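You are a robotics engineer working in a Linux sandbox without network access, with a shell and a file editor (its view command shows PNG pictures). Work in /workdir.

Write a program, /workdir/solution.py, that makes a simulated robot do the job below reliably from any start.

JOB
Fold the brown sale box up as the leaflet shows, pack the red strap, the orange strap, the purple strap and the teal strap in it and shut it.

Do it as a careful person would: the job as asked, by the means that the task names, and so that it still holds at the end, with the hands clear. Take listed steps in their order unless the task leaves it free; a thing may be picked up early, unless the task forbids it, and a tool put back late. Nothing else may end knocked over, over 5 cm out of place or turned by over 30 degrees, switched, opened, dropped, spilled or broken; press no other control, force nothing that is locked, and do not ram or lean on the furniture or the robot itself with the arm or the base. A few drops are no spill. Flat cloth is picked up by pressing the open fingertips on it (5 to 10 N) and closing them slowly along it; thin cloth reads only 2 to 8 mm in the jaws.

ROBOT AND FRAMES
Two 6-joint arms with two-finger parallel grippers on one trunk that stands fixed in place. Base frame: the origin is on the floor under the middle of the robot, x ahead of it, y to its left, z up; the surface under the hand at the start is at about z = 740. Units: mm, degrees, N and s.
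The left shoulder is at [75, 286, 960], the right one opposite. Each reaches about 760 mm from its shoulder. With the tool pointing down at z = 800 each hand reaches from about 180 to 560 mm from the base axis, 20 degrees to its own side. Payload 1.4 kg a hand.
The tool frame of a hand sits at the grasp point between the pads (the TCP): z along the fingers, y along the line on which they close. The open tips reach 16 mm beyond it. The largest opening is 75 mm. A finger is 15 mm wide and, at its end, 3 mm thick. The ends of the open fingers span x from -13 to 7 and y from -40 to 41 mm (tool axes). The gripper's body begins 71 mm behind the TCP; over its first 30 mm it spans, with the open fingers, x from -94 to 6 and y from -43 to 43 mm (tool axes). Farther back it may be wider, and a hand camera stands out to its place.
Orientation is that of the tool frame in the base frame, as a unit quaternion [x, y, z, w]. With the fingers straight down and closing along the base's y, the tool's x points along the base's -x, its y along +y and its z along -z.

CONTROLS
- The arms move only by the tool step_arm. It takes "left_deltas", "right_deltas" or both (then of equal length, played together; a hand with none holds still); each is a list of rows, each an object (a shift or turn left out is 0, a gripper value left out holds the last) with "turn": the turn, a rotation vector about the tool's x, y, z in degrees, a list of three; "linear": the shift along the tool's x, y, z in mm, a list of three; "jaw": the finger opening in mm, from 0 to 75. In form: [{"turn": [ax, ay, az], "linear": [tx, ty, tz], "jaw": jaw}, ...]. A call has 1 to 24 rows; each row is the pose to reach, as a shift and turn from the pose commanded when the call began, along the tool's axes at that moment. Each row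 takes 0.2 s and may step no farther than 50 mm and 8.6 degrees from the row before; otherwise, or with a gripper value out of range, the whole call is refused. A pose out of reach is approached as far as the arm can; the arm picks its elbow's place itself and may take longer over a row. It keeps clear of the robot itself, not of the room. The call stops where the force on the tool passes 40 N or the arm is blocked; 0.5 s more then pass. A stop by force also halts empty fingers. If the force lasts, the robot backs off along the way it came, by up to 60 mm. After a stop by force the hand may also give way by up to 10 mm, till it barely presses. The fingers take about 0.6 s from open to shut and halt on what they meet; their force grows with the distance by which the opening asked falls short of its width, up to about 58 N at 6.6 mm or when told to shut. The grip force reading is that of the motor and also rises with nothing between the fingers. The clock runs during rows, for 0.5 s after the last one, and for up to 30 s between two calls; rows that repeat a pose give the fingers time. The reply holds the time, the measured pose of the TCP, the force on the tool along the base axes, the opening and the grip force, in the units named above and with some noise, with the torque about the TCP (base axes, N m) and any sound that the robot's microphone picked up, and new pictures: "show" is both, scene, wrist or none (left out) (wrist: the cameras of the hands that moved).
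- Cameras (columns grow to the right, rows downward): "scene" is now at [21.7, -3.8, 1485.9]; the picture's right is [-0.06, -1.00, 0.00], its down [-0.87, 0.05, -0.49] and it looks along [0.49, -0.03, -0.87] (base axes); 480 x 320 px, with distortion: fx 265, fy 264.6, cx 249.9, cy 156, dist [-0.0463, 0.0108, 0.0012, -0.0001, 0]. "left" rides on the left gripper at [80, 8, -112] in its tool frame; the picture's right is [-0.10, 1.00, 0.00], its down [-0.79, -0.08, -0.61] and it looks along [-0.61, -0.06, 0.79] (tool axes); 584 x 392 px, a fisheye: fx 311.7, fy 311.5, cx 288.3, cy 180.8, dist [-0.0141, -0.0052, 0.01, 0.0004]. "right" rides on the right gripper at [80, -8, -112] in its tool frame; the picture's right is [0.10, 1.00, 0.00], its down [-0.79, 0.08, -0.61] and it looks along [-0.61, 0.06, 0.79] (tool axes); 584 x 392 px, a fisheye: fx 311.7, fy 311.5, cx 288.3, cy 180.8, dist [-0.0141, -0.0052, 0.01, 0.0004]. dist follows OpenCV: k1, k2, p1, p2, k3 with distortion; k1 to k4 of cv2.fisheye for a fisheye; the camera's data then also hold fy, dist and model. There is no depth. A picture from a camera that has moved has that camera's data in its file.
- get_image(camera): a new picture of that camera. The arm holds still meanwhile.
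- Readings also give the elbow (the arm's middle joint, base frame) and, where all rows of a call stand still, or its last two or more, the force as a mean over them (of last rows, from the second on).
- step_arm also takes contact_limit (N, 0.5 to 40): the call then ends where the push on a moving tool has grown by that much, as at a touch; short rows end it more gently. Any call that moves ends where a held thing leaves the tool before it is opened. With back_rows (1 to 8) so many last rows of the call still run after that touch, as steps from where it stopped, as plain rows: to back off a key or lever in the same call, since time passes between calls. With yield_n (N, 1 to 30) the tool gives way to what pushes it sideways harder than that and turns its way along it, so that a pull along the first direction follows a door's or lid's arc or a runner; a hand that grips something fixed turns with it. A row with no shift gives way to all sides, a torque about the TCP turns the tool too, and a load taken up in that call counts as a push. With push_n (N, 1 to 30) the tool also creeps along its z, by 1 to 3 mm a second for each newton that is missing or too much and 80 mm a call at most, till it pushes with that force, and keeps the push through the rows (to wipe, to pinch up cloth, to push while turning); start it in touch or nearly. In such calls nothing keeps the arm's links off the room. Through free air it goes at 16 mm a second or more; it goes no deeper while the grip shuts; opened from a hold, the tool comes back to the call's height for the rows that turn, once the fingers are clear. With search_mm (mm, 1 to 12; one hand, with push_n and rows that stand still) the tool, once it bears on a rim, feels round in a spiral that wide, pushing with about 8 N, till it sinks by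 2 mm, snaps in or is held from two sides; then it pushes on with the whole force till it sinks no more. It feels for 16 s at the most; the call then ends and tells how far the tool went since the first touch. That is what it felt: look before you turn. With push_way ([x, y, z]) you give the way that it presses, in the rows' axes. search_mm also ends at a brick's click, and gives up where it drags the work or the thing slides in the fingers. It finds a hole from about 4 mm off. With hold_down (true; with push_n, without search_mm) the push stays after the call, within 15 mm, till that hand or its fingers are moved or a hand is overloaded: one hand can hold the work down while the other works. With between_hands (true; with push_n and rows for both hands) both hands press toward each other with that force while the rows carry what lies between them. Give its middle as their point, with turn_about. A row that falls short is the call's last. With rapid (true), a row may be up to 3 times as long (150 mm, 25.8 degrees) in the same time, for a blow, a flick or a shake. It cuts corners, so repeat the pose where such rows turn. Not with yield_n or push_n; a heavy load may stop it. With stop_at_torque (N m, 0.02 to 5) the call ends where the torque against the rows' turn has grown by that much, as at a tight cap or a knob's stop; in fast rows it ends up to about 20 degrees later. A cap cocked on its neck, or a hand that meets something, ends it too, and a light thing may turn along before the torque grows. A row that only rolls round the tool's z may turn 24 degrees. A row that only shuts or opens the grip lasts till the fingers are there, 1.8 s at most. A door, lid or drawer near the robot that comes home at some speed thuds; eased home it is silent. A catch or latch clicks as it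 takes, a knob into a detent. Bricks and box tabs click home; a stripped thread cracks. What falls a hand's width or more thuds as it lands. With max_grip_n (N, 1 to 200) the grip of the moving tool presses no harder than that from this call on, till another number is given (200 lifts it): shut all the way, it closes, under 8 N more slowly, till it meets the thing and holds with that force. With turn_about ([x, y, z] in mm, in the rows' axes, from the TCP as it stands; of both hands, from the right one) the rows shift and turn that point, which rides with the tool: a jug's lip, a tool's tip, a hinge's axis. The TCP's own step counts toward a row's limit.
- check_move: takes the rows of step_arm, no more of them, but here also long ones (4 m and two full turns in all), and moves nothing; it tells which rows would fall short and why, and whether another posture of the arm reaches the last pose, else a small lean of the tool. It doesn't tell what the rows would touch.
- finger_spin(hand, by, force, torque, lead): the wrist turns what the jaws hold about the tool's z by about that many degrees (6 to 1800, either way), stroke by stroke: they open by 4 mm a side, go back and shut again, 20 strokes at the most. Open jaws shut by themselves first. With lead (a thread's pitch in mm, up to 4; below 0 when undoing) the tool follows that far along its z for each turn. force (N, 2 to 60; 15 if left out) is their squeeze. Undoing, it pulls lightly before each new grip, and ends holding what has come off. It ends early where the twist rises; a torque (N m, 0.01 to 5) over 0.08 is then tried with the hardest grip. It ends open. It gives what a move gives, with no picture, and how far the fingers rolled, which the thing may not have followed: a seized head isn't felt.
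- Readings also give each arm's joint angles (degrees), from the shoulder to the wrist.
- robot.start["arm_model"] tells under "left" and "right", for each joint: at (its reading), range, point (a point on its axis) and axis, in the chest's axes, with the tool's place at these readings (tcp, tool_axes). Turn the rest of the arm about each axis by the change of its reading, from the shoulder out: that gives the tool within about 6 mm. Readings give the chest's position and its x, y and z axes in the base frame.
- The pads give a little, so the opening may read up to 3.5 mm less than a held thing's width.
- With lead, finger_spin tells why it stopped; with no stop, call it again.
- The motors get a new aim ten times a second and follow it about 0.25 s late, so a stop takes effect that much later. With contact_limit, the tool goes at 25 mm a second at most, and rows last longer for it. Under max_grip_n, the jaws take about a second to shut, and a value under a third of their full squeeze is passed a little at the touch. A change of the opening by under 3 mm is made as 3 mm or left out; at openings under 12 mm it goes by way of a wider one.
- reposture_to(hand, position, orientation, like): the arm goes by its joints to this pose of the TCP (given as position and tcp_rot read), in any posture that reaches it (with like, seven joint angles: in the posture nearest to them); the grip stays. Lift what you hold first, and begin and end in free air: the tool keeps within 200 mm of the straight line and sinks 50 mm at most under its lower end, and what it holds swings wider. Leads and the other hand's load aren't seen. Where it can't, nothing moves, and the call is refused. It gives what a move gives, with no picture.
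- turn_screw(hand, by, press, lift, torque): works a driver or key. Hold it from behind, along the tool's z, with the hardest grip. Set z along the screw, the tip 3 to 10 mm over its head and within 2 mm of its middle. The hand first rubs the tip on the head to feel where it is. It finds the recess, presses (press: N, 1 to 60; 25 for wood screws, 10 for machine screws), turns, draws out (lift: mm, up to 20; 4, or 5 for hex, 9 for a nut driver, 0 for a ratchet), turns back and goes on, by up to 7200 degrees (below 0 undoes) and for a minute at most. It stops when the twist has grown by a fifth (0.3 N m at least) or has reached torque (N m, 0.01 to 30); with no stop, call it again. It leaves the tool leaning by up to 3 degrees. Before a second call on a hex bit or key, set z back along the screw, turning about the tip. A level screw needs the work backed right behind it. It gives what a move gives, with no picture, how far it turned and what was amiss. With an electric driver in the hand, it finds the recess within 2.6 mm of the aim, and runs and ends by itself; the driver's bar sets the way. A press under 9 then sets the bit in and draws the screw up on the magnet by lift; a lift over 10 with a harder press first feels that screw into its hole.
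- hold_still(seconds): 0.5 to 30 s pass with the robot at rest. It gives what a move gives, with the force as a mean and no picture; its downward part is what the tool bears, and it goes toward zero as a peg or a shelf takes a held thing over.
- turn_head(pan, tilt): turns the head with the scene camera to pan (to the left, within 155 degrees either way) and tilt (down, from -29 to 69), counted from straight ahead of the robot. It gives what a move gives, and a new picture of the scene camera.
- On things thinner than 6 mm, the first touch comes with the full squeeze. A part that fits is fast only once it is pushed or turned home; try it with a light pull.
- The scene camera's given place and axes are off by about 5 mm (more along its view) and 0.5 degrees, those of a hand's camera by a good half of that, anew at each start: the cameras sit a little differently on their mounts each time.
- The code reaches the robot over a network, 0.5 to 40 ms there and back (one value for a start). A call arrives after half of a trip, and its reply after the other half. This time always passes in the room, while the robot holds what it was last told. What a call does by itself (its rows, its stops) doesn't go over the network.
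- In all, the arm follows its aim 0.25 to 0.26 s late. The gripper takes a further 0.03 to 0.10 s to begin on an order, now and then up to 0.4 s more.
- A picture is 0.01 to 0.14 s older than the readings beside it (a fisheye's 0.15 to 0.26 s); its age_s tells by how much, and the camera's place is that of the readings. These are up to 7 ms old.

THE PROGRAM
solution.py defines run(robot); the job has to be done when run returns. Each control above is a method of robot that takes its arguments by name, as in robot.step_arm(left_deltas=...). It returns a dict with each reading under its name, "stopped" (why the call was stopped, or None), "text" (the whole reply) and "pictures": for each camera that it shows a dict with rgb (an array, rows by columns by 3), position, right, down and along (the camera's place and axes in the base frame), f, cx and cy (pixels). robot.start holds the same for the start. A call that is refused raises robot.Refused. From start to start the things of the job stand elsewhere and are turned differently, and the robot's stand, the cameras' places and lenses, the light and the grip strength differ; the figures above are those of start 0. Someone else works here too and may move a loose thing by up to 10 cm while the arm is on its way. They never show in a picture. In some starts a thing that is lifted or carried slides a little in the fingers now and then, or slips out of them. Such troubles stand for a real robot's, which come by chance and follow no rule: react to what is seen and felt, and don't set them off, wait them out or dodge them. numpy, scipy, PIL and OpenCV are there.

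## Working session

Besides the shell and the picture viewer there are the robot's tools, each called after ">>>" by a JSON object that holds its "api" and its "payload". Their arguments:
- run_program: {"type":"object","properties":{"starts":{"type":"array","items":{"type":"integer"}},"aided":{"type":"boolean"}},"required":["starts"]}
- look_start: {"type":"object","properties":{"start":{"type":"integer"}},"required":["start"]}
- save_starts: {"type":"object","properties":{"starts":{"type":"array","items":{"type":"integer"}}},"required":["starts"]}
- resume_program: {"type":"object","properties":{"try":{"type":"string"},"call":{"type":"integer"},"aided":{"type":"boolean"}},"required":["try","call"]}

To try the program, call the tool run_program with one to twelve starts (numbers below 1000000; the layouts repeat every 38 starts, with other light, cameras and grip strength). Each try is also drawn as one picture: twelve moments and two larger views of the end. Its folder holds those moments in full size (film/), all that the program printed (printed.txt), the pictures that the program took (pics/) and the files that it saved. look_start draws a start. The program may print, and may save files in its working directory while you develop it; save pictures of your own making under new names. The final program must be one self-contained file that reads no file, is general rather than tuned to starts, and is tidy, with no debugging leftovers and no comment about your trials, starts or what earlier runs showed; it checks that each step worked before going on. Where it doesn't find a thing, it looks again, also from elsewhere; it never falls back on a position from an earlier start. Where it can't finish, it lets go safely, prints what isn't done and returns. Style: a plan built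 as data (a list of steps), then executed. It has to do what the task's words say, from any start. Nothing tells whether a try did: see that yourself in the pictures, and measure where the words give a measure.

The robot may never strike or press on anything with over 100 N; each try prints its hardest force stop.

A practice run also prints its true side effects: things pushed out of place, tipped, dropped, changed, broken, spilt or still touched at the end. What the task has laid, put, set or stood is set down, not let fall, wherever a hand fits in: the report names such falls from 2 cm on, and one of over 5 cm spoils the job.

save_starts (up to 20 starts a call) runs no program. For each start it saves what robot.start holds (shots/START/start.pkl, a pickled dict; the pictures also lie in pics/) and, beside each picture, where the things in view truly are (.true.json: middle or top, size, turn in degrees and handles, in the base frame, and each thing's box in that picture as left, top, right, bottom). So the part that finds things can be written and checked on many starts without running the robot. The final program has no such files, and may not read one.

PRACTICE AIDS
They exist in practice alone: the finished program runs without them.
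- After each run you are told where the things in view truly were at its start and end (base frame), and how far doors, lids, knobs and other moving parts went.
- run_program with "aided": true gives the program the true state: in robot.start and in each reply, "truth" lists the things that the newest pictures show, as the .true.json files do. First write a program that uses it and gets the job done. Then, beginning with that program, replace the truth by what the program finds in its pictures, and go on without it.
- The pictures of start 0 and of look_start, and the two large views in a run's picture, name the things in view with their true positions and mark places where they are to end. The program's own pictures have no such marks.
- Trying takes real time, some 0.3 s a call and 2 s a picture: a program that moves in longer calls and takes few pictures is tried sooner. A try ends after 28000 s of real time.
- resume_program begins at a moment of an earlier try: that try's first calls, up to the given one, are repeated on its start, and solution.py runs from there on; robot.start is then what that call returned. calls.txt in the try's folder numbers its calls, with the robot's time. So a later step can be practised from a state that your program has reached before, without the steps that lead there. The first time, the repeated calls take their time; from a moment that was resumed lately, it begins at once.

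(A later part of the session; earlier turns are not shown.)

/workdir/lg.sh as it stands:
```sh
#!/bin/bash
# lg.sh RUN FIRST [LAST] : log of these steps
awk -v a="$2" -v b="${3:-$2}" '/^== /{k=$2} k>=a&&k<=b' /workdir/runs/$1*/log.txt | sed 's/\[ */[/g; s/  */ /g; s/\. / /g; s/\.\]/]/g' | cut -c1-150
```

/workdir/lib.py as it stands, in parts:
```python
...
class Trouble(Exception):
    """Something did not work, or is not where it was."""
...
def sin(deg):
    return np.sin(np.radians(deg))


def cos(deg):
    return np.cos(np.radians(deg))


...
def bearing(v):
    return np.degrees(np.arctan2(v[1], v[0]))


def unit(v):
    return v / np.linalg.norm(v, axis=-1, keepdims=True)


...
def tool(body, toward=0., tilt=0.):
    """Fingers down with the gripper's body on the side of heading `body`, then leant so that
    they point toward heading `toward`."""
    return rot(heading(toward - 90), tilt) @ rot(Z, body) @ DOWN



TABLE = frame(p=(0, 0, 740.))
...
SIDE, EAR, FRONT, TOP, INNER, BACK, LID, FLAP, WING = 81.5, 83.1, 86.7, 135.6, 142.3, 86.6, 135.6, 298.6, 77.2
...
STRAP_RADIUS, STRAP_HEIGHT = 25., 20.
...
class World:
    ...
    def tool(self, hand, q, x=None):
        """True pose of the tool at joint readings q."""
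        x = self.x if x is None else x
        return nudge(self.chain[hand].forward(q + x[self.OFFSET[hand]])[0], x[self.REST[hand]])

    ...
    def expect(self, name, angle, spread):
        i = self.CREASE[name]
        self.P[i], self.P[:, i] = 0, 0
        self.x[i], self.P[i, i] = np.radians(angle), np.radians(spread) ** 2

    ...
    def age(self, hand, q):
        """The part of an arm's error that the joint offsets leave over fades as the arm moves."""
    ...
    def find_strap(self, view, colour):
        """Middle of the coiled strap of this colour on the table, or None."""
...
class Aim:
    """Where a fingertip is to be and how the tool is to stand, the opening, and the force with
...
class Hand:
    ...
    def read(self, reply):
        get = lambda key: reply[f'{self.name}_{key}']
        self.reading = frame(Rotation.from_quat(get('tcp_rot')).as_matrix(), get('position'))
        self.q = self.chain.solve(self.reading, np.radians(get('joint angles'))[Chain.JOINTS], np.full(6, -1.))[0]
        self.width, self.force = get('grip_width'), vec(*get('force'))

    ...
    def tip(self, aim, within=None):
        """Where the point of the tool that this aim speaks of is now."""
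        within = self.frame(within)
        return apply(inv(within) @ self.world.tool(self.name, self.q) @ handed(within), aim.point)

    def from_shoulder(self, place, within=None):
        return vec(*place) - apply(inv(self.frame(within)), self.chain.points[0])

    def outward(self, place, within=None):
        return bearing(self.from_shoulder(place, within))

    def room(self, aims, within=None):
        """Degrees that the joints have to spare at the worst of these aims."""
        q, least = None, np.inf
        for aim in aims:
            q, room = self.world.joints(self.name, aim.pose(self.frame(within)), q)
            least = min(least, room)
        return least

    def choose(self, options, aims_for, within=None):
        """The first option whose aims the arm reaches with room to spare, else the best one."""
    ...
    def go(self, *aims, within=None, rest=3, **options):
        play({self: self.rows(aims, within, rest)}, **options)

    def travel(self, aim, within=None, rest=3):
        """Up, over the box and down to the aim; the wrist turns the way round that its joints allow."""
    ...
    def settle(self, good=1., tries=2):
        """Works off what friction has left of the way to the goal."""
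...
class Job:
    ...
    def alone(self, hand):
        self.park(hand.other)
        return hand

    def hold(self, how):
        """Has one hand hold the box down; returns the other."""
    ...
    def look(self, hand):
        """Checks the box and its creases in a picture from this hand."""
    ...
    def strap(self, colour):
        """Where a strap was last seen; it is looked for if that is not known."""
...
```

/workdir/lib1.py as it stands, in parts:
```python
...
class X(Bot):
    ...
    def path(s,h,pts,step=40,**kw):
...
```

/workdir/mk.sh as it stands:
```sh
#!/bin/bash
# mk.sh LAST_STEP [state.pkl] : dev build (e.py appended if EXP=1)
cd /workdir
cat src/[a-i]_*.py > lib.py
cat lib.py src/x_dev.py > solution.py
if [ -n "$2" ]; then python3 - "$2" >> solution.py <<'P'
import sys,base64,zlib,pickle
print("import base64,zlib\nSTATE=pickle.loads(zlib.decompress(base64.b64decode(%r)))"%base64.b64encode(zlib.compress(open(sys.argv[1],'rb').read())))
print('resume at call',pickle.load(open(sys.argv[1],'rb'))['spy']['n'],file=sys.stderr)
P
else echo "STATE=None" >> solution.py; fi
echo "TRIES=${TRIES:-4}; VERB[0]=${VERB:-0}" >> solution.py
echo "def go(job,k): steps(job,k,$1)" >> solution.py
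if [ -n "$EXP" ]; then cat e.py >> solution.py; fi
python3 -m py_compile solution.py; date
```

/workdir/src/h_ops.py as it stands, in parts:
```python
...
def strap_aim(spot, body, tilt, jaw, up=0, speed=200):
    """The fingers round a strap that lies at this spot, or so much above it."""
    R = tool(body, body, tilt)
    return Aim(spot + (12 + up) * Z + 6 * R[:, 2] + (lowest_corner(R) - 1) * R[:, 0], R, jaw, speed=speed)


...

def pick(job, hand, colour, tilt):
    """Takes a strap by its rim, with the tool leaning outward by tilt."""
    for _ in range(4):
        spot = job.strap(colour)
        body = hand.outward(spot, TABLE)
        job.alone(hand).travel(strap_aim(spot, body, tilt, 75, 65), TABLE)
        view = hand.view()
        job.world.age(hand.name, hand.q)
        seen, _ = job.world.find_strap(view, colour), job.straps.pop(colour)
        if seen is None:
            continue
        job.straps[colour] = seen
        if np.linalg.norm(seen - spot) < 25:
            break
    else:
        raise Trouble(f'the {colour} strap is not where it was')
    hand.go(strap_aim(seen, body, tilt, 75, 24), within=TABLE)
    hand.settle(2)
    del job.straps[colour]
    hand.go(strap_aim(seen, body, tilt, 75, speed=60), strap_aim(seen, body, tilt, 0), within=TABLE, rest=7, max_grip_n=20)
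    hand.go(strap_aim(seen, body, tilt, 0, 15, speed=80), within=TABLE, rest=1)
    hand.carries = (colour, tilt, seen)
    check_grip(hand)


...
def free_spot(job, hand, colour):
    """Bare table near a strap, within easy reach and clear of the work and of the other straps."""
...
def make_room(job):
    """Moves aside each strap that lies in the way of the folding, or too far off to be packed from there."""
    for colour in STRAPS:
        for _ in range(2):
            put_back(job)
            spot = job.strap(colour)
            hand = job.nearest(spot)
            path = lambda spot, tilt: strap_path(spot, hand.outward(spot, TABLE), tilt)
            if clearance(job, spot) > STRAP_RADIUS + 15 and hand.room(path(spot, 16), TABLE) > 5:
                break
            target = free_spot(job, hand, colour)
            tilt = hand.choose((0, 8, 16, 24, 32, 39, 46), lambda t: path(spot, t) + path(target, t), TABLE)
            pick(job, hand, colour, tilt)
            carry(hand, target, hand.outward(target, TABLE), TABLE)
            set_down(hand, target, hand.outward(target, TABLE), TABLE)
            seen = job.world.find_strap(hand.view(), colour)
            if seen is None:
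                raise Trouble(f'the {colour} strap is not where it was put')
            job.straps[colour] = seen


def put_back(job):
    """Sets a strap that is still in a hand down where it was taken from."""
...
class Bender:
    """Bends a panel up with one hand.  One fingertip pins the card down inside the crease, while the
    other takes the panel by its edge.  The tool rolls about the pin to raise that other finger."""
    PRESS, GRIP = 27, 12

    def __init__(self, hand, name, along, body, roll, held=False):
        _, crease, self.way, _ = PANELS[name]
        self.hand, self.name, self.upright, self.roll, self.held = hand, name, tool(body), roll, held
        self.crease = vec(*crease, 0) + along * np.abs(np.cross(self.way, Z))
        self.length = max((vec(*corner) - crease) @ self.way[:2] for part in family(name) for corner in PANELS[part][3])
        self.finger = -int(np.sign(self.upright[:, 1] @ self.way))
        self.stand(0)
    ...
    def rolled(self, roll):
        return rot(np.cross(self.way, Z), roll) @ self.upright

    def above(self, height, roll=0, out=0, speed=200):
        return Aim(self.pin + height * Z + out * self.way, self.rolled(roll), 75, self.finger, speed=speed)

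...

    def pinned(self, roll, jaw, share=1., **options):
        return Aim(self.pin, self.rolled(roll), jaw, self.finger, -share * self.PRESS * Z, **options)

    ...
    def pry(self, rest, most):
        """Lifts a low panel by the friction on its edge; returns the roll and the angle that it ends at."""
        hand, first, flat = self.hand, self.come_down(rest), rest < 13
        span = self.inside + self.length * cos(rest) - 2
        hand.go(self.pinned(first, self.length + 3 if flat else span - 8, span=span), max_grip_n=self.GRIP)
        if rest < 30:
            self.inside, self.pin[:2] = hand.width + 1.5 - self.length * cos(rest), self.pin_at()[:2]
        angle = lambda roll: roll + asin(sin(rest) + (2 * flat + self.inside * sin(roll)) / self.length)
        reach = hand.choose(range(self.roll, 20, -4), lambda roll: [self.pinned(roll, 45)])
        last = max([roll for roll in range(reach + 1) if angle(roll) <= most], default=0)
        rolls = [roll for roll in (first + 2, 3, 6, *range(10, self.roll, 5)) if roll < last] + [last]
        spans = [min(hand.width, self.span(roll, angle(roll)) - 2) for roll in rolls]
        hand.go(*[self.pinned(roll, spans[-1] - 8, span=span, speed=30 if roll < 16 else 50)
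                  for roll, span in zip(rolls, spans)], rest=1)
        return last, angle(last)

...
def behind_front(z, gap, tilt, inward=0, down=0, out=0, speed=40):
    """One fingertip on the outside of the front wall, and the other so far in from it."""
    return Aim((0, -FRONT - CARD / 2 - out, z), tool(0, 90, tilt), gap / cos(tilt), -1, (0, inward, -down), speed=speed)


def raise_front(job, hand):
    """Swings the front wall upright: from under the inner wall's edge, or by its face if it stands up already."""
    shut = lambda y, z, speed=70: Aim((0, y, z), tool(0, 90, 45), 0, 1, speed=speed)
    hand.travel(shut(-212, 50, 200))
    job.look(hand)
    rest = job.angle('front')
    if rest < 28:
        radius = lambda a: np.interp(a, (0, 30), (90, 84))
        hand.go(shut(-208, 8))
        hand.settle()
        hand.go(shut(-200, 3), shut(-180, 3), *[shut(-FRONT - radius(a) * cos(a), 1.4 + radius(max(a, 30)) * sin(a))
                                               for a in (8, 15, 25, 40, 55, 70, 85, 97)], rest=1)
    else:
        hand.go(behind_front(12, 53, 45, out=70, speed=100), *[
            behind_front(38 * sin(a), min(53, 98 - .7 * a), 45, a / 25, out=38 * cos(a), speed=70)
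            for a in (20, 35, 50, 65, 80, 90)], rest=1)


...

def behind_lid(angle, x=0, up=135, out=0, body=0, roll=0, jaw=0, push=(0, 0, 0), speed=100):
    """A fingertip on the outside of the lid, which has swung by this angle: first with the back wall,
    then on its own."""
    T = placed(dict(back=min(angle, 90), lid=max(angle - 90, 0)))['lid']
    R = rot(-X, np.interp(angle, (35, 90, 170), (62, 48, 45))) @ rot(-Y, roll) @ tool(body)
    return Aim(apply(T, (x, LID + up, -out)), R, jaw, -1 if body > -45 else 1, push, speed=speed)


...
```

```bash
cd /workdir; python3 - <<'P'
def sub(f,a,b):
    s=open(f).read(); assert s.count(a)==1,(f,a,s.count(a)); open(f,'w').write(s.replace(a,b))
f='src/h_ops.py'
s=open(f).read()
i,j=s.index('def raise_front'),s.index('def behind_lid')
s=s[:i]+'''def before_front(y, z, speed=70):
    return Aim((0, y, z), tool(0, 90, 45), 0, 1, speed=speed)


def on_front(z, jaw=0, **options):
    """The fingers round the doubled front wall, or on its top."""
    return Aim((0, -83 + 1.5 * (z > 50), z), tool(0), jaw, **options)


def raise_front(hand, rest):
    """Swings the front wall upright: from under the inner wall's edge, or by its face if it stands up already."""
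    if rest < 28:
        radius = lambda a: np.interp(a, (0, 30), (90, 84))
        hand.go(before_front(-208, 8))
        hand.settle()
        hand.go(before_front(-200, 3), before_front(-180, 3), *[
            before_front(-FRONT - radius(a) * cos(a), 1.4 + radius(max(a, 30)) * sin(a))
            for a in (8, 15, 25, 40, 55, 70, 85, 94)], rest=1)
    else:
        hand.go(behind_front(12, 53, 45, out=70, speed=100), *[
            behind_front(38 * sin(a), min(53, 98 - .7 * a), 45, a / 25, out=38 * cos(a), speed=70)
            for a in (20, 35, 50, 65, 80, 90)], rest=1)


def wipe_over(hand, fresh):
    """Wipes the top and the inner wall down over the ears.  Fresh card is pushed close to its creases at
    first, so that the top's crease gives before the inner wall's."""
    wipe = lambda inside, z, tilt, clear, push: Aim(
        (0, inside - FRONT, z), tool(0, 90, tilt), (inside + clear) / cos(tilt), 1, (0, *push), speed=40)
    first = ((3, 70, 45, 14, (3, -1)), (9, 66, 45, 12, (7.5, -4)), (15, 61, 45, 10, (5.5, -7.5)),
             (19, 54, 38, 8, (2.5, -10)), (20, 47, 28, 5, (0, -10))) if fresh else \\
            ((17, 81, 45, 14, (3.3, -2)), (30, 68, 40, 7, (2, -4.3)), (35, 50, 21, 3, (0, -5)))
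    for stretch in (*first, (32, 39, 13, 1.4, (0, -6)), (32, 28, 6, 1.4, (0, -5)), (25, 16, 0, 1.4, (0, -4))):
        hand.go(wipe(*stretch), rest=2, max_grip_n=25)
    if hand.tip(behind_front(15, 24, 0))[2] > 27:
        raise Trouble('the inner wall does not go down')


def catch_tabs(hand):
    """Squeezes the inner wall against the front wall, and eases it down till its tabs catch in their slots."""
    hand.clicks = 0
    for squeeze in (45, 50, 58):
        hand.go(behind_front(15, 0, 0), rest=10, max_grip_n=squeeze)
        for ease in (15, 7):
            hand.go(on_front(15), rest=5, max_grip_n=ease)
        hand.go(on_front(8, push=-10 * Z, speed=15))
        if hand.clicks:
            break
    hand.go(on_front(9, 30), max_grip_n=25)
    hand.go(on_front(75, 30), on_front(90, 75))


def roll_front(job):
    """Rolls the front wall over the ears, and presses on its top till the tabs of the inner wall click home."""
    world, hand = job.world, job.hold('from behind')
    hand.travel(before_front(-212, 50, 200))
    job.look(hand)
    rest = job.angle('front')
    if rest < 82:
        raise_front(hand, rest)
        for name, angle in dict(front=50, top=45, inner=50).items():
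            world.expect(name, angle, 25)
        wipe_over(hand, rest < 28)
        catch_tabs(hand)
    else:
        hand.travel(on_front(90, 75))
    for name in ('top', 'inner', 'side+', 'side-', 'front ear+', 'front ear-'):
        world.expect(name, 90, 1.5)
    world.expect('front', 85, 15)
    job.look(hand)
    if job.angle('front') < 82:
        for name in ('top', 'inner'):
            world.expect(name, 50, 25)
        raise Trouble('the front wall has sprung back')
    for force in (23, 27, 30):
        hand.go(on_front(70), rest=5)
        hand.settle()
        hand.go(on_front(53, speed=40), on_front(53, push=-force * Z))
        hand.go(on_front(53), on_front(90, speed=100), rest=1)
        if hand.clicks:
            return
    raise Trouble('the tabs of the inner wall did not click home')


'''+s[j:]
open(f,'w').write(s)

# two-stage pry
sub(f,'''        hand.go(self.pinned(first, self.length + 3 if flat else span - 8, span=span), max_grip_n=self.GRIP)
''','''        if flat:
            hand.go(*[self.pinned(roll, 40, span=span, speed=10) for roll in (first, first + 1, 1)], max_grip_n=7)
        else:
            hand.go(self.pinned(first, span - 8, span=span), max_grip_n=self.GRIP)
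''')
sub(f,"rolls = [roll for roll in (first + 2, 3, 6, *range(10, self.roll, 5)) if roll < last] + [last]","rolls = [roll for roll in (2, 4, 7, *range(10, self.roll, 5)) if roll < last] + [last]")
sub(f,'''        hand.go(*[self.pinned(roll, spans[-1] - 8, span=span, speed=30 if roll < 16 else 50)
                  for roll, span in zip(rolls, spans)], rest=1)
''','''        hand.go(*[self.pinned(roll, spans[-1] - 8, inward=3, span=span, speed=30 if roll < 16 else 50)
                  for roll, span in zip(rolls, spans)], rest=1, max_grip_n=self.GRIP)
''')
sub(f,'''    def pinned(self, roll, jaw, share=1., **options):
        return Aim(self.pin, self.rolled(roll), jaw, self.finger, -share * self.PRESS * Z, **options)''','''    def pinned(self, roll, jaw, share=1., inward=0, **options):
        return Aim(self.pin, self.rolled(roll), jaw, self.finger, -share * self.PRESS * Z - inward * self.way, **options)''')
sub(f,"PRESS, GRIP = 27, 12","PRESS, GRIP = 27, 11")

# far straps
s=open(f).read()
i,j=s.index('def pick('),s.index("    hand.go(strap_aim(seen, body, tilt, 75, 24)")
s=s[:i]+'''def sight(job, hand, colour, above):
    """Brings the hand to the aim that above() gives for a strap's place; returns that place as the hand sees it."""
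    for _ in range(4):
        spot = job.strap(colour)
        job.alone(hand).travel(above(spot), TABLE)
        view = hand.view()
        job.world.age(hand.name, hand.q)
        seen, _ = job.world.find_strap(view, colour), job.straps.pop(colour)
        if seen is not None:
            job.straps[colour] = seen
            if np.linalg.norm(seen - spot) < 25:
                return seen
    raise Trouble(f'the {colour} strap is not where it was')


def drag_nearer(job, hand, colour):
    """Draws a strap that lies too far off to be gripped toward the shoulder, with the fingertips on its top."""
    out = unit(hand.from_shoulder(job.strap(colour), TABLE) * (1, 1, 0))
    top = lambda spot, tilt, up=0, back=0, jaw=20, **options: Aim(
        spot + (STRAP_HEIGHT + up) * Z - (6 + back) * out, tool(bearing(out), bearing(out), tilt), jaw, **options)
    tilt = hand.choose((39, 46, 53), lambda tilt: [top(job.strap(colour), tilt, up) for up in (0, 50)], TABLE)
    spot = sight(job, hand, colour, lambda spot: top(spot, tilt, 50, 20, 75))
    hand.go(top(spot, tilt, 10), within=TABLE)
    hand.settle(2)
    hand.go(top(spot, tilt, speed=30), top(spot, tilt, push=-7 * Z), top(spot, tilt, 0, 70, push=-7 * Z - 3 * out, speed=50),
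            top(spot, tilt, 0, 70), top(spot, tilt, 50, 70), within=TABLE, rest=0)
    job.straps[colour] = spot - 70 * out
    sight(job, hand, colour, lambda spot: top(spot, tilt, 50, 20, 75))


def pick(job, hand, colour, tilt):
    """Takes a strap by its rim, with the tool leaning outward by tilt."""
    seen = sight(job, hand, colour, lambda spot: strap_aim(spot, hand.outward(spot, TABLE), tilt, 75, 65))
    body = hand.outward(seen, TABLE)
'''+s[j:]
open(f,'w').write(s)
sub(f,'''        for _ in range(2):
            put_back(job)''','''        for _ in range(4):
            put_back(job)''')
sub(f,'''            target = free_spot(job, hand, colour)
            tilt = hand.choose((0, 8, 16, 24, 32, 39, 46),''','''            if hand.room(path(spot, 39), TABLE) < 15:
                drag_nearer(job, hand, colour)
                continue
            target = free_spot(job, hand, colour)
            if np.linalg.norm(target - spot) < 15:
                break
            tilt = hand.choose((0, 8, 16, 24, 32, 39),''')
P
./mk.sh 12 runs/108_start9/s12.pkl
```

```text
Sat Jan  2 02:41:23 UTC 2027resume at call 308
```

>>> {"api": "resume_program", "payload": {"try": "108_start9", "call": 308, "aided": true}}

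```text
start 9: the program ran to its end; ended at 945 s after 149 calls; force stops 0; side effects: sale box is still touched; picture: runs/109_start9/film.png
truly, at the start (base frame, mm): brown sale box middle [515.0, -182.0, 741.0], turned -11.0 degrees; red strap middle [350.0, 180.0, 750.0], turned 168.0 degrees; brown sale box inside top [515.0, -181.0, 743.0], turned -11.0 degrees; orange strap middle [381.0, 287.0, 750.0], turned 139.0 degrees; purple strap middle [374.0, -441.0, 750.0], turned 92.0 degrees; teal strap middle [610.0, -456.0, 750.0], turned -132.0 degrees; brown sale box left back ear middle [431.0, -54.0, 741.0], turned to 0.0 degrees (shut 90.0, open 0.0); brown sale box left lid wing middle [462.0, 52.0, 741.0], turned to 0.0 degrees (shut 90.0, open 0.0); brown sale box left side middle [410.0, -162.0, 741.0], turned to 0.0 degrees (shut 90.0, open 0.0); brown sale box lid middle [556.0, 31.0, 741.0], turned to 0.0 degrees (shut 90.0, open 0.0); brown sale box back wall middle [536.0, -73.0, 741.0], turned to -0.0 degrees (shut 90.0, open 0.0); blue cable middle [419.0, -655.0, 743.0]; brown sale box lid flap middle [575.0, 131.0, 741.0], turned to 0.0 degrees (shut 90.0, open 0.0); brown sale box left front ear middle [390.0, -273.0, 741.0], turned to -0.0 degrees (shut 90.0, open 0.0); red cable middle [417.0, -744.0, 743.0]; brown sale box inner wall middle [484.0, -346.0, 741.0], turned to 0.0 degrees (shut 90.0, open 0.0)
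truly, at the end (base frame, mm): brown sale box middle [406.0, -111.0, 741.0], turned -1.0 degrees; red strap middle [470.0, 289.0, 750.0], turned -169.0 degrees; brown sale box inside top [406.0, -110.0, 743.0], turned -1.0 degrees; orange strap middle [381.0, 287.0, 750.0], turned 139.0 degrees; purple strap middle [431.0, -389.0, 750.0], turned 106.0 degrees; teal strap middle [519.0, -488.0, 750.0], turned -132.0 degrees; brown sale box inner wall middle [405.0, -205.0, 794.0], turned to 78.5 degrees (shut 90.0, open 0.0); brown sale box right back ear middle [463.0, -31.0, 767.0], turned to 94.1 degrees (shut 90.0, open 0.0); brown sale box wall top middle [404.0, -228.0, 784.0], turned to 33.6 degrees (shut 90.0, open 0.0); brown sale box left back ear middle [354.0, -29.0, 765.0], turned to 94.4 degrees (shut 90.0, open 0.0); brown sale box back wall middle [408.0, 0.0, 742.0], turned to 0.0 degrees (shut 90.0, open 0.0); brown sale box right side middle [489.0, -113.0, 766.0], turned to 87.0 degrees (shut 90.0, open 0.0); brown sale box front wall middle [405.0, -213.0, 761.0], turned to 52.3 degrees (shut 90.0, open 0.0); brown sale box left side middle [325.0, -110.0, 766.0], turned to 91.2 degrees (shut 90.0, open 0.0); brown sale box right front ear middle [458.0, -197.0, 768.0], turned to 87.3 degrees (shut 90.0, open 0.0); brown sale box left front ear middle [353.0, -194.0, 765.0], turned to 89.0 degrees (shut 90.0, open 0.0)
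truly, parts that move: brown sale box left back ear turns from 90 (shut) to 0 (open) degrees: 0 at the start, -46.9 to 172 on the way, 94.4 at the end; brown sale box left lid wing turns from 90 (shut) to 0 (open) degrees: 0 at the start, 0 to 0.1 on the way, 0.1 at the end; brown sale box left side turns from 90 (shut) to 0 (open) degrees: 0 at the start, 0 to 154.3 on the way, 91.2 at the end; brown sale box lid turns from 90 (shut) to 0 (open) degrees: 0 at the start, 0 to 0.7 on the way, 0 at the end; brown sale box back wall turns from 90 (shut) to 0 (open) degrees: -0 at the start, -0 to 1.1 on the way, 0 at the end; brown sale box lid flap turns from 90 (shut) to 0 (open) degrees: 0 at the start, 0 to 0 on the way, 0 at the end; brown sale box left front ear turns from 90 (shut) to 0 (open) degrees: -0 at the start, -46.5 to 166.9 on the way, 89 at the end; brown sale box inner wall turns from 90 (shut) to 0 (open) degrees: 0 at the start, 0 to 137.2 on the way, 78.5 at the end
Trouble in "roll the front wall over the ears and lock it": the front wall has sprung back
Trouble in "roll the front wall over the ears and lock it": the front wall has sprung back
Trouble in "roll the front wall over the ears and lock it": the front wall has sprung back
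Trouble in "roll the front wall over the ears and lock it": the front wall has sprung back
FAILED 12 roll the front wall over the ears and lock it
```

```bash
cd /workdir; ./lg.sh 109 12 | head -50
```

```text
== 12 roll the front wall over the ears and lock it | call 308 t657 
 v0 l 0.87 box [405.4 -119 -2.6] err [4.4 -13 -0.6] | off: T 18(-0) I 0(19)
 314 l d[-7.7 5.2 -3.9] F[-2 2 23] w75 g0 
 v1 r 0.92 box [402 -116.4 -2.5] err [1 -10.4 -0.5] | off: T 18(-0) I 0(19)
 320 r d[-0.1 -5.4 -1 ] F[3 -4 -0] w0 g12 I 32 T 8 F 77
 321 r d[-4.4 9.3 8 ] F[-2 -0 3] w24 g1 F 88 FE+ 89
 322 r d[-4.8 12.2 7.3] F[1 -4 4] w30 g1 I 39 T 12 F 90
 323 r d[-4.6 9.1 3 ] F[-1 -2 8] w36 g3 I 58 T 16
 324 r d[-4.1 0.4 -9.8] F[3 -0 3] w33 g2 I 115
 325 r d[-3.9 -3.1 -11.1] F[-0 1 2] w28 g2 I 132 T 14
 326 r d[-2.6 -4 -6.8] F[-2 0 1] w34 g0 I 127 T 10 F 88
 327 r d[-2 -1 -8.5] F[-5 -1 2] w35 g0 I 132 S+ 88
 328 r d[-2 1 -4.8] F[-5 -1 3] w27 g8 I 137 T 13 F 90
 329 r d[-1.9 2.9 -4.7] F[-1 3 -2] w8 g44 I 123 T 56 S+ 90
 332 r d[-1.6 -0.3 0.3] F[-0 2 13] w8 g44 I 122 T 58
 336 r d[-0.7 -1.1 0.2] F[1 0 11] w9 g8 I 120 T 60
 340 r d[-0.7 -0.8 -0.2] F[0 -1 12] w9 g7 
 341 r d[-0.2 4.2 2.8] F[3 2 -1] w30 g0 I 112 T 46 F 89
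 342 r d[-1.3 1.8 -0.2] F[-1 0 -2] w75 g0 I 78 T 34 F 52 FE+ 87 S+ 87
 v2 r 0.66/0.79 box [404.4 -117 -2.5] err [2.4 -10 -1.5] F 50(52) | off: T 90(34) I 90(78)
Trouble in "roll the front wall over the ears and lock it": the front wall has sprung back
 v3 s 0.97/0.97 box [405.3 -118.1 -2.4] err [3.3 -10.1 -0.4] T 58(34) I 52(78) 
 v4 l 0.91 box [406.4 -119.3 -2.5] err [4.4 -11.3 -0.5] | off: T 58(34) I 52(78)
 355 l d[-6.9 6.1 -4 ] F[-2 2 24] w75 g0 
 v5 r 0.84 box [404.9 -116.3 -2.5] err [2.9 -8.3 -0.5] | off: T 58(34) I 53(78)
 358 r d[-2 1.2 0.3] F[-0 -3 1] w49 g1 F 90 FE+ 90
 359 r d[-1.4 2.4 -8.5] F[-1 -0 -2] w45 g1 F 76 FE+ 88
 360 r d[-1.3 -5.2 -13.4] F[2 -1 -1] w48 g0 I 82 F 64
 361 r d[-0.4 -8.6 -4.2] F[1 -1 2] w40 g0 I 88 F 72 FE+ 93 S+ 91
 362 r d[-0.6 -5.8 1.7] F[-2 -3 9] w36 g12 I 111 T 14 F 78 FE+ 95
 363 r d[-2.9 -3.6 -5.4] F[-3 -2 2] w35 g1 I 105 T 40 F 86 FE+ 90
 364 r d[-3.8 -1.5 -7.1] F[-4 -1 1] w27 g1 I 115 F 88
 365 r d[-4.2 1.5 -5.7] F[3 3 0] w8 g44 I 122 T 57 F 91
 368 r d[-3.8 -2 -0.9] F[-4 -2 14] w8 g44 
 372 r d[-3.5 -2.6 -1.1] F[-4 -1 12] w9 g9 I 120 T 60
 376 r d[-3 -2.4 -1.4] F[-2 -1 12] w9 g8 
 377 r d[-2.5 4.2 2.6] F[-2 1 -2] w30 g1 I 110 T 45 F 88
 378 r d[1.4 3.6 0.8] F[1 0 -1] w74 g0 I 78 T 34 F 52 FE+ 87 S+ 87
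 v6 r 0.69/0.67 box [406 -117.9 -2.4] err [2 -8.9 -1.4] F 49(52) | off: T 90(34) I 90(78)
Trouble in "roll the front wall over the ears and lock it": the front wall has sprung back
 v7 s 0.98/0.98 box [407.9 -120.3 -2.3] err [3.9 -10.3 -1.3] T 59(34) I 48(78) 
 v8 l 0.88 box [408.6 -121 -2.4] err [4.6 -11 -1.4] | off: T 60(34) I 50(78)
 391 l d[-6.2 5.8 -4.1] F[-1 2 23] w75 g0 
 v9 r 0.84 box [407.8 -118.1 -2.5] err [3.8 -8.1 -1.5] | off: T 60(34) I 50(78)
 394 r d[-2.6 0.6 -0.2] F[4 -4 0] w52 g1 F 90 FE+ 90
 395 r d[-2.3 1.2 -8.3] F[-2 -0 -2] w45 g1 F 75 FE+ 88
 396 r d[-1.7 -4.8 -13.1] F[2 -2 -1] w49 g0 I 81 F 64
 397 r d[-1.5 -9 -4.5] F[0 -0 1] w40 g4 I 97 T 26 F 73 FE+ 93 S+ 91
 398 r d[-1.4 -5.5 2.5] F[-2 -3 10] w37 g14 I 114 T 10 F 78 FE+ 95
 399 r d[-1.3 -3.6 9.1] F[-4 -3 10] w35 g8 T 13 F 83
```

```bash
cd /workdir; python3 - <<'P'
f='src/h_ops.py'
s=open(f).read()
i,j=s.index('def before_front'),s.index('def on_front')
s=s[:i]+'''def before_front(y, z, inward=0, down=0, speed=70):
    return Aim((0, y, z), tool(0, 90, 45), 0, 1, (0, inward, -down), speed=speed)


'''+s[j:]
i,j=s.index('def raise_front'),s.index("    if hand.tip(behind_front(15, 24, 0))[2] > 27")
s=s[:i]+'''def raise_front(hand, rest):
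    """Swings the front wall upright: from under the inner wall's edge, or by its face if it stands up already.
    Then the tip pushes just above the creases, so that the top's crease gives before the inner wall's."""
    if rest < 28:
        radius = lambda a: np.interp(a, (0, 25, 55), (90, 82, 62))
        hand.go(before_front(-208, 8))
        hand.settle()
        hand.go(before_front(-200, 3), before_front(-180, 3), *[
            before_front(-FRONT - radius(a) * cos(a), 1.4 + radius(a) * sin(a), a / 40)
            for a in (8, 15, 25, 40, 55, 70, 87)], rest=1)
        hand.go(before_front(3 - FRONT, 63, 5, 3, 30), rest=1)
        hand.go(before_front(9 - FRONT, 60, 7, 6, 30), rest=1)
        hand.go(before_front(14 - FRONT, 55, 7, 8, 30), rest=1)
        hand.go(before_front(2 - FRONT, 75, 2), rest=0)
    else:
        hand.go(behind_front(12, 53, 45, out=70, speed=100), *[
            behind_front(38 * sin(a), min(53, 98 - .7 * a), 45, a / 25, out=38 * cos(a), speed=70)
            for a in (20, 35, 50, 65, 80, 90)], rest=1)


def wipe_over(hand):
    """Wipes the top and the inner wall down over the ears with one finger, while the other backs the front wall."""
    for inside, z, tilt, clear, push in ((17, 81, 45, 14, (3.3, -2)), (25, 75, 45, 10, (3, -3.5)), (30, 68, 40, 7, (2, -4.3)),
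                                         (34, 59, 30, 5, (.8, -5)), (35, 50, 21, 3, (0, -5)), (34, 41, 13, 1.4, (0, -5)),
                                         (32, 28, 6, 1.4, (0, -5)), (25, 16, 0, 1.4, (0, -4))):
        hand.go(Aim((0, inside - FRONT, z), tool(0, 90, tilt), (inside + clear) / cos(tilt), 1, (0, *push), speed=40),
                rest=2, max_grip_n=25)
'''+s[j:]
s=s.replace("wipe_over(hand, rest < 28)","wipe_over(hand)").replace("before_front(-212, 50, 200)","before_front(-212, 50, speed=200)")
open(f,'w').write(s)
P
TRIES=1 ./mk.sh 12 runs/108_start9/s12.pkl
```

```text
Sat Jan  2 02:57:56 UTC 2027resume at call 308
```

>>> {"api": "resume_program", "payload": {"try": "108_start9", "call": 308, "aided": true}}

```text
start 9: the program ran to its end; ended at 758 s after 55 calls; force stops 0; side effects: sale box is still touched; picture: runs/110_start9/film.png
truly, at the start (base frame, mm): brown sale box middle [515.0, -182.0, 741.0], turned -11.0 degrees; red strap middle [350.0, 180.0, 750.0], turned 168.0 degrees; brown sale box inside top [515.0, -181.0, 743.0], turned -11.0 degrees; orange strap middle [381.0, 287.0, 750.0], turned 139.0 degrees; purple strap middle [374.0, -441.0, 750.0], turned 92.0 degrees; teal strap middle [610.0, -456.0, 750.0], turned -132.0 degrees; brown sale box left back ear middle [431.0, -54.0, 741.0], turned to 0.0 degrees (shut 90.0, open 0.0); brown sale box left lid wing middle [462.0, 52.0, 741.0], turned to 0.0 degrees (shut 90.0, open 0.0); brown sale box left side middle [410.0, -162.0, 741.0], turned to 0.0 degrees (shut 90.0, open 0.0); brown sale box lid middle [556.0, 31.0, 741.0], turned to 0.0 degrees (shut 90.0, open 0.0); brown sale box back wall middle [536.0, -73.0, 741.0],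 turned to -0.0 degrees (shut 90.0, open 0.0); blue cable middle [419.0, -655.0, 743.0]; brown sale box lid flap middle [575.0, 131.0, 741.0], turned to 0.0 degrees (shut 90.0, open 0.0); brown sale box left front ear middle [390.0, -273.0, 741.0], turned to -0.0 degrees (shut 90.0, open 0.0); red cable middle [417.0, -744.0, 743.0]; brown sale box inner wall middle [484.0, -346.0, 741.0], turned to 0.0 degrees (shut 90.0, open 0.0)
truly, at the end (base frame, mm): brown sale box middle [402.0, -107.0, 741.0], turned -2.0 degrees; red strap middle [470.0, 289.0, 750.0], turned -169.0 degrees; brown sale box inside top [402.0, -106.0, 743.0], turned -2.0 degrees; orange strap middle [381.0, 287.0, 750.0], turned 139.0 degrees; purple strap middle [431.0, -389.0, 750.0], turned 106.0 degrees; teal strap middle [519.0, -488.0, 750.0], turned -132.0 degrees; brown sale box right back ear middle [459.0, -28.0, 767.0], turned to 94.2 degrees (shut 90.0, open 0.0); brown sale box left back ear middle [351.0, -25.0, 765.0], turned to 94.5 degrees (shut 90.0, open 0.0); brown sale box back wall middle [405.0, 4.0, 741.0], turned to 0.0 degrees (shut 90.0, open 0.0); brown sale box inner wall middle [397.0, -251.0, 787.0], turned to 51.7 degrees (shut 90.0, open 0.0); brown sale box right side middle [484.0, -110.0, 766.0], turned to 87.0 degrees (shut 90.0, open 0.0); brown sale box left side middle [321.0, -105.0, 766.0], turned to 91.2 degrees (shut 90.0, open 0.0); brown sale box right front ear middle [453.0, -195.0, 768.0], turned to 83.6 degrees (shut 90.0, open 0.0); brown sale box left front ear middle [347.0, -189.0, 765.0], turned to 88.9 degrees (shut 90.0, open 0.0); brown sale box front wall middle [398.0, -217.0, 751.0], turned to 22.5 degrees (shut 90.0, open 0.0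); brown sale box wall top middle [398.0, -242.0, 762.0], turned to 1.6 degrees (shut 90.0, open 0.0)
truly, parts that move: brown sale box left back ear turns from 90 (shut) to 0 (open) degrees: 0 at the start, 0 to 94.5 on the way, 94.5 at the end; brown sale box left lid wing turns from 90 (shut) to 0 (open) degrees: 0 at the start, 0 to 0.1 on the way, 0.1 at the end; brown sale box left side turns from 90 (shut) to 0 (open) degrees: 0 at the start, 0 to 91.2 on the way, 91.2 at the end; brown sale box lid turns from 90 (shut) to 0 (open) degrees: 0 at the start, 0 to 0 on the way, -0 at the end; brown sale box back wall turns from 90 (shut) to 0 (open) degrees: -0 at the start, -0 to -0 on the way, 0 at the end; brown sale box lid flap turns from 90 (shut) to 0 (open) degrees: 0 at the start, 0 to 0 on the way, 0 at the end; brown sale box left front ear turns from 90 (shut) to 0 (open) degrees: -0 at the start, -0 to 89 on the way, 88.9 at the end; brown sale box inner wall turns from 90 (shut) to 0 (open) degrees: 0 at the start, 0 to 108.3 on the way, 51.7 at the end
Trouble in "roll the front wall over the ears and lock it": the tabs of the inner wall did not click home
FAILED 12 roll the front wall over the ears and lock it
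```

```bash
cd /workdir; ./lg.sh 110 12 | head -50
```

```text
== 12 roll the front wall over the ears and lock it | call 308 t657 
 v0 l 0.88 box [405.4 -119 -2.5] err [4.4 -13 -0.5] | off: T 18(-0) I 0(19)
 315 l d[-4.5 4.4 -2.3] F[-3 2 23] w75 g0 
 v1 r 0.90 box [402.7 -115.8 -2.5] err [1.7 -9.8 -0.5] | off: T 18(-0) I 0(19)
 321 r d[0.6 -3.2 0.4] F[3 -4 0] w0 g11 I 90 T 13 F 46
 322 r d[-0 2.9 -2.2] F[2 -3 4] w0 g11 I 96 F 57
 323 r d[-0.7 4.8 -4.5] F[1 -2 4] w0 g11 I 104 F 63
 324 r d[-2.7 8 -2.6] F[2 -3 6] w0 g11 I 108 S+ 90
 325 r d[-4.2 6.4 3.8] F[-3 3 -3] w0 g12 I 56 T 2 F 30 S+ 87
 326 r d[-4.3 6.4 -1.8] F[1 0 2] w44 g0 F 20
 327 r d[-4.3 1.6 -7.4] F[1 -0 3] w49 g0 I 52 F 16
 328 r d[-3.1 -3.4 -11 ] F[4 -1 -2] w49 g0 
 329 r d[-4.7 -8.4 -15.6] F[1 -1 -1] w45 g0 F 20
 330 r d[-2.2 -9.5 -13.3] F[1 -0 -2] w40 g0 F 22
 331 r d[-1.6 -8.2 -12.3] F[-4 -1 1] w36 g0 
 332 r d[-1.8 -7.6 -10.4] F[-3 -0 1] w33 g0 
 333 r d[-1 -3.9 -7.8] F[-3 -1 2] w26 g0 
 334 r d[-0 -1.6 -2.1] F[3 3 -0] w1 g29 FE+ 86
 335 r d[-0.6 -2.6 -2.3] F[-2 -0 -0] w1 g30 FE+ 87
 337 r d[-2.3 -2.9 -2 ] F[0 1 12] w1 g29 S+ 92
 339 r d[-2.9 -2.2 -5.5] F[-1 -1 0] w1 g28 S+ 90
 341 r d[-2.5 -2.7 -2.2] F[-4 -1 12] w1 g29 S+ 92
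 345 r d[-2.4 -3.1 -2.2] F[0 -1 12] w1 g29 
 346 r d[-3.4 4.9 0.5] F[-1 -0 -1] w30 g0 S+ 87
 v2 r 0.66/0.58 box [404.6 -115.1 -2.4] err [3.6 -8.1 -0.4] F 90(22) | off: T 90(2) I 90(52)
 352 r d[-13.4 -11.3 -43 ] F[-0 0 4] w0 g11 S+ 91
 353 r d[0 -1.9 -1.7] F[-1 -1 -2] w0 g11 S+ 87
 357 r d[-12.6 -10.8 -43.3] F[-1 0 6] w0 g11 FE+ 85 S+ 90
 358 r d[-1.1 -1.3 -0.6] F[-2 -2 -2] w0 g11 S+ 87
 362 r d[-9.9 -10.1 -41.6] F[-0 1 11] w0 g11 F 16 S+ 91
 363 r d[-0.2 -0.5 -0.4] F[0 -1 -2] w0 g12 F 22 S+ 87
Trouble in "roll the front wall over the ears and lock it": the tabs of the inner wall did not click home
FAILED 12 roll the front wall over the ears and lock it
```

```bash
cd /workdir; python3 - <<'P'
def sub(f,a,b):
    s=open(f).read(); assert s.count(a)==1,(f,a,s.count(a)); open(f,'w').write(s.replace(a,b))
f='src/h_ops.py'
sub(f,"np.interp(a, (0, 25, 55), (90, 82, 62))","np.interp(a, (0, 30), (90, 84))")
sub(f,'''1.4 + radius(a) * sin(a), a / 40)
            for a in (8, 15, 25, 40, 55, 70, 87)], rest=1)
        hand.go(before_front(3 - FRONT, 63, 5, 3, 30), rest=1)
        hand.go(before_front(9 - FRONT, 60, 7, 6, 30), rest=1)
        hand.go(before_front(14 - FRONT, 55, 7, 8, 30), rest=1)
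''','''1.4 + radius(max(a, 30)) * sin(a))
            for a in (8, 15, 25, 40, 55, 70, 85, 97)], rest=1)
        hand.go(before_front(-6 - FRONT, 63), rest=1)
        hand.go(before_front(3 - FRONT, 63, 3, 2, 30), rest=1)
        hand.go(before_front(9 - FRONT, 60, 6, 6, 30), rest=1)
        hand.go(before_front(14 - FRONT, 55, 7, 8, 30), rest=1)
''')
sub(f,'''    world.expect('front', 85, 15)
''','''    world.expect('front', 70, 25)
''')
sub(f,'''        hand.go(on_front(53, speed=40), on_front(53, push=-force * Z))
        hand.go(on_front(53), on_front(90, speed=100), rest=1)
        if hand.clicks:
            return
''','''        hand.go(on_front(53, speed=40), on_front(53, push=-force * Z))
        stands = hand.tip(on_front(53))[2] > 40
        hand.go(on_front(53), on_front(90, speed=100), rest=1)
        if not stands:
            world.expect('front', 50, 25)
            raise Trouble('the front wall does not stand')
        if hand.clicks:
            return
''')
P
TRIES=1 ./mk.sh 12 runs/108_start9/s12.pkl
```

```text
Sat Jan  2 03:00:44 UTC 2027resume at call 308
```

>>> {"api": "resume_program", "payload": {"try": "108_start9", "call": 308, "aided": true}}

```text
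start 9: the program ran to its end; ended at 733 s after 42 calls; force stops 0; side effects: sale box is still touched; picture: runs/111_start9/film.png
truly, at the start (base frame, mm): brown sale box middle [515.0, -182.0, 741.0], turned -11.0 degrees; red strap middle [350.0, 180.0, 750.0], turned 168.0 degrees; brown sale box inside top [515.0, -181.0, 743.0], turned -11.0 degrees; orange strap middle [381.0, 287.0, 750.0], turned 139.0 degrees; purple strap middle [374.0, -441.0, 750.0], turned 92.0 degrees; teal strap middle [610.0, -456.0, 750.0], turned -132.0 degrees; brown sale box left back ear middle [431.0, -54.0, 741.0], turned to 0.0 degrees (shut 90.0, open 0.0); brown sale box left lid wing middle [462.0, 52.0, 741.0], turned to 0.0 degrees (shut 90.0, open 0.0); brown sale box left side middle [410.0, -162.0, 741.0], turned to 0.0 degrees (shut 90.0, open 0.0); brown sale box lid middle [556.0, 31.0, 741.0], turned to 0.0 degrees (shut 90.0, open 0.0); brown sale box back wall middle [536.0, -73.0, 741.0], turned to -0.0 degrees (shut 90.0, open 0.0); blue cable middle [419.0, -655.0, 743.0]; brown sale box lid flap middle [575.0, 131.0, 741.0], turned to 0.0 degrees (shut 90.0, open 0.0); brown sale box left front ear middle [390.0, -273.0, 741.0], turned to -0.0 degrees (shut 90.0, open 0.0); red cable middle [417.0, -744.0, 743.0]; brown sale box inner wall middle [484.0, -346.0, 741.0], turned to 0.0 degrees (shut 90.0, open 0.0)
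truly, at the end (base frame, mm): brown sale box middle [402.0, -107.0, 741.0], turned -2.0 degrees; red strap middle [470.0, 289.0, 750.0], turned -169.0 degrees; brown sale box inside top [402.0, -105.0, 743.0], turned -2.0 degrees; orange strap middle [381.0, 287.0, 750.0], turned 139.0 degrees; purple strap middle [431.0, -389.0, 750.0], turned 106.0 degrees; teal strap middle [519.0, -488.0, 750.0], turned -132.0 degrees; brown sale box wall top middle [399.0, -190.0, 791.0], turned to 88.7 degrees (shut 90.0, open 0.0); brown sale box right back ear middle [458.0, -27.0, 766.0], turned to 94.2 degrees (shut 90.0, open 0.0); brown sale box left back ear middle [350.0, -24.0, 766.0], turned to 94.5 degrees (shut 90.0, open 0.0); brown sale box inner wall middle [399.0, -187.0, 766.0], turned to 90.5 degrees (shut 90.0, open 0.0); brown sale box front wall middle [399.0, -194.0, 766.0], turned to 89.4 degrees (shut 90.0, open 0.0); brown sale box back wall middle [405.0, 4.0, 741.0], turned to 0.0 degrees (shut 90.0, open 0.0); brown sale box right side middle [483.0, -109.0, 766.0], turned to 89.1 degrees (shut 90.0, open 0.0); brown sale box left side middle [321.0, -105.0, 766.0], turned to 91.0 degrees (shut 90.0, open 0.0); brown sale box right front ear middle [452.0, -192.0, 766.0], turned to 89.6 degrees (shut 90.0, open 0.0); brown sale box left front ear middle [347.0, -189.0, 766.0], turned to 89.6 degrees (shut 90.0, open 0.0)
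truly, parts that move: brown sale box left back ear turns from 90 (shut) to 0 (open) degrees: 0 at the start, 0 to 94.5 on the way, 94.5 at the end; brown sale box left lid wing turns from 90 (shut) to 0 (open) degrees: 0 at the start, 0 to 0.1 on the way, 0.1 at the end; brown sale box left side turns from 90 (shut) to 0 (open) degrees: 0 at the start, 0 to 91.2 on the way, 91 at the end; brown sale box lid turns from 90 (shut) to 0 (open) degrees: 0 at the start, 0 to 0 on the way, -0 at the end; brown sale box back wall turns from 90 (shut) to 0 (open) degrees: -0 at the start, -0 to -0 on the way, 0 at the end; brown sale box lid flap turns from 90 (shut) to 0 (open) degrees: 0 at the start, 0 to 0 on the way, 0 at the end; brown sale box left front ear turns from 90 (shut) to 0 (open) degrees: -0 at the start, -0 to 95.3 on the way, 89.6 at the end; brown sale box inner wall turns from 90 (shut) to 0 (open) degrees: 0 at the start, 0 to 107.5 on the way, 90.5 at the end
```

```bash
cd /workdir; ./lg.sh 111 12 | head -50
```

```text
== 12 roll the front wall over the ears and lock it | call 308 t657 
 v0 l 0.88 box [405.4 -119 -2.5] err [4.4 -13 -0.5] | off: T 18(-0) I 0(19)
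 315 l d[-4.5 4.4 -2.3] F[-3 2 23] w75 g0 
 v1 r 0.90 box [402.7 -115.8 -2.5] err [1.7 -9.8 -0.5] | off: T 18(-0) I 0(19)
 321 r d[-0 -4.2 -1.5] F[3 -3 -1] w0 g12 I 32 T 8 F 80
 322 r d[-0.2 0.5 6.4] F[-3 -1 3] w0 g11 I 29 F 79
 323 r d[-1.5 3.8 4.5] F[1 -3 4] w0 g11 I 28 T 6 F 90 FE+ 90
 324 r d[-1.3 1.8 5.1] F[-0 -6 10] w0 g11 FE- 91 I 35 T 13
 325 r d[-1.5 2.6 4.4] F[2 -6 9] w0 g11 FE- 95 I 39 T 42 FE+ 95
 326 r d[-2.3 5.2 2 ] F[-2 0 -2] w0 g11 FE- 89 I 23 T 22 F 83 FE+ 89
 327 r d[-2.8 4.1 -1.7] F[2 -1 2] w44 g0 I 25 T 23 F 87
 328 r d[-3.4 2.4 -2.1] F[0 -0 4] w50 g1 I 33 T 31
 329 r d[-3 3 -1] F[3 -2 1] w50 g1 I 37 T 36 F 90 FE+ 90
 330 r d[-2.5 1 -2.2] F[-1 -0 2] w46 g2 I 44 T 46
 331 r d[-1.9 0 -1.2] F[-2 1 2] w41 g1 T 59 FE+ 92
 332 r d[-2.4 -1.3 -3.3] F[-5 -1 4] w37 g0 I 46 T 77
 333 r d[-1.4 -1 -3.2] F[-3 -0 4] w34 g0 T 95 S+ 90
 334 r d[-0.8 -0.9 -0.3] F[-3 -1 5] w26 g1 I 59 T 97 F 89 FE+ 90
 335 r d[-1 2.6 2.3] F[2 3 -1] w9 g42 I 108 T 73 S+ 88
 338 r d[-0.9 -0.4 7.3] F[0 -1 17] w9 g41 
 341 r d[-1.4 0.3 2 ] F[-2 -1 1] w9 g8 I 106
 !! heard: click, click
 342 r d[-0.5 -0.8 3.7] F[-0 -1 13] w9 g8 I 100 T 81
 v2 r 0.68/0.82 box [403.5 -116.1 -2.6] err [2.5 -9.1 -0.6] F 90(90) | off: T 90(80) I 90(99)
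 349 r d[-2.5 -1.5 -3.5] F[2 1 24] w0 g11 I 91 T 88
```

```bash
cd /workdir; python3 - <<'P'
def sub(f,a,b):
    s=open(f).read(); assert s.count(a)==1,(f,a,s.count(a)); open(f,'w').write(s.replace(a,b))
f='src/h_ops.py'
sub(f,'''        hand.go(before_front(-6 - FRONT, 63), rest=1)
        hand.go(before_front(3 - FRONT, 63, 3, 2, 30), rest=1)
        hand.go(before_front(9 - FRONT, 60, 6, 6, 30), rest=1)
        hand.go(before_front(14 - FRONT, 55, 7, 8, 30), rest=1)
''','''        for inside, z, inward, down in ((-6, 61, 0, 0), (2, 61, 3, 2), (8, 58, 6, 6), (14, 53, 7, 8)):
            hand.go(before_front(inside - FRONT, z, inward, down, 40), rest=1)
''')
P
./mk.sh 21
```

```text
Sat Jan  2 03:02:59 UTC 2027
```

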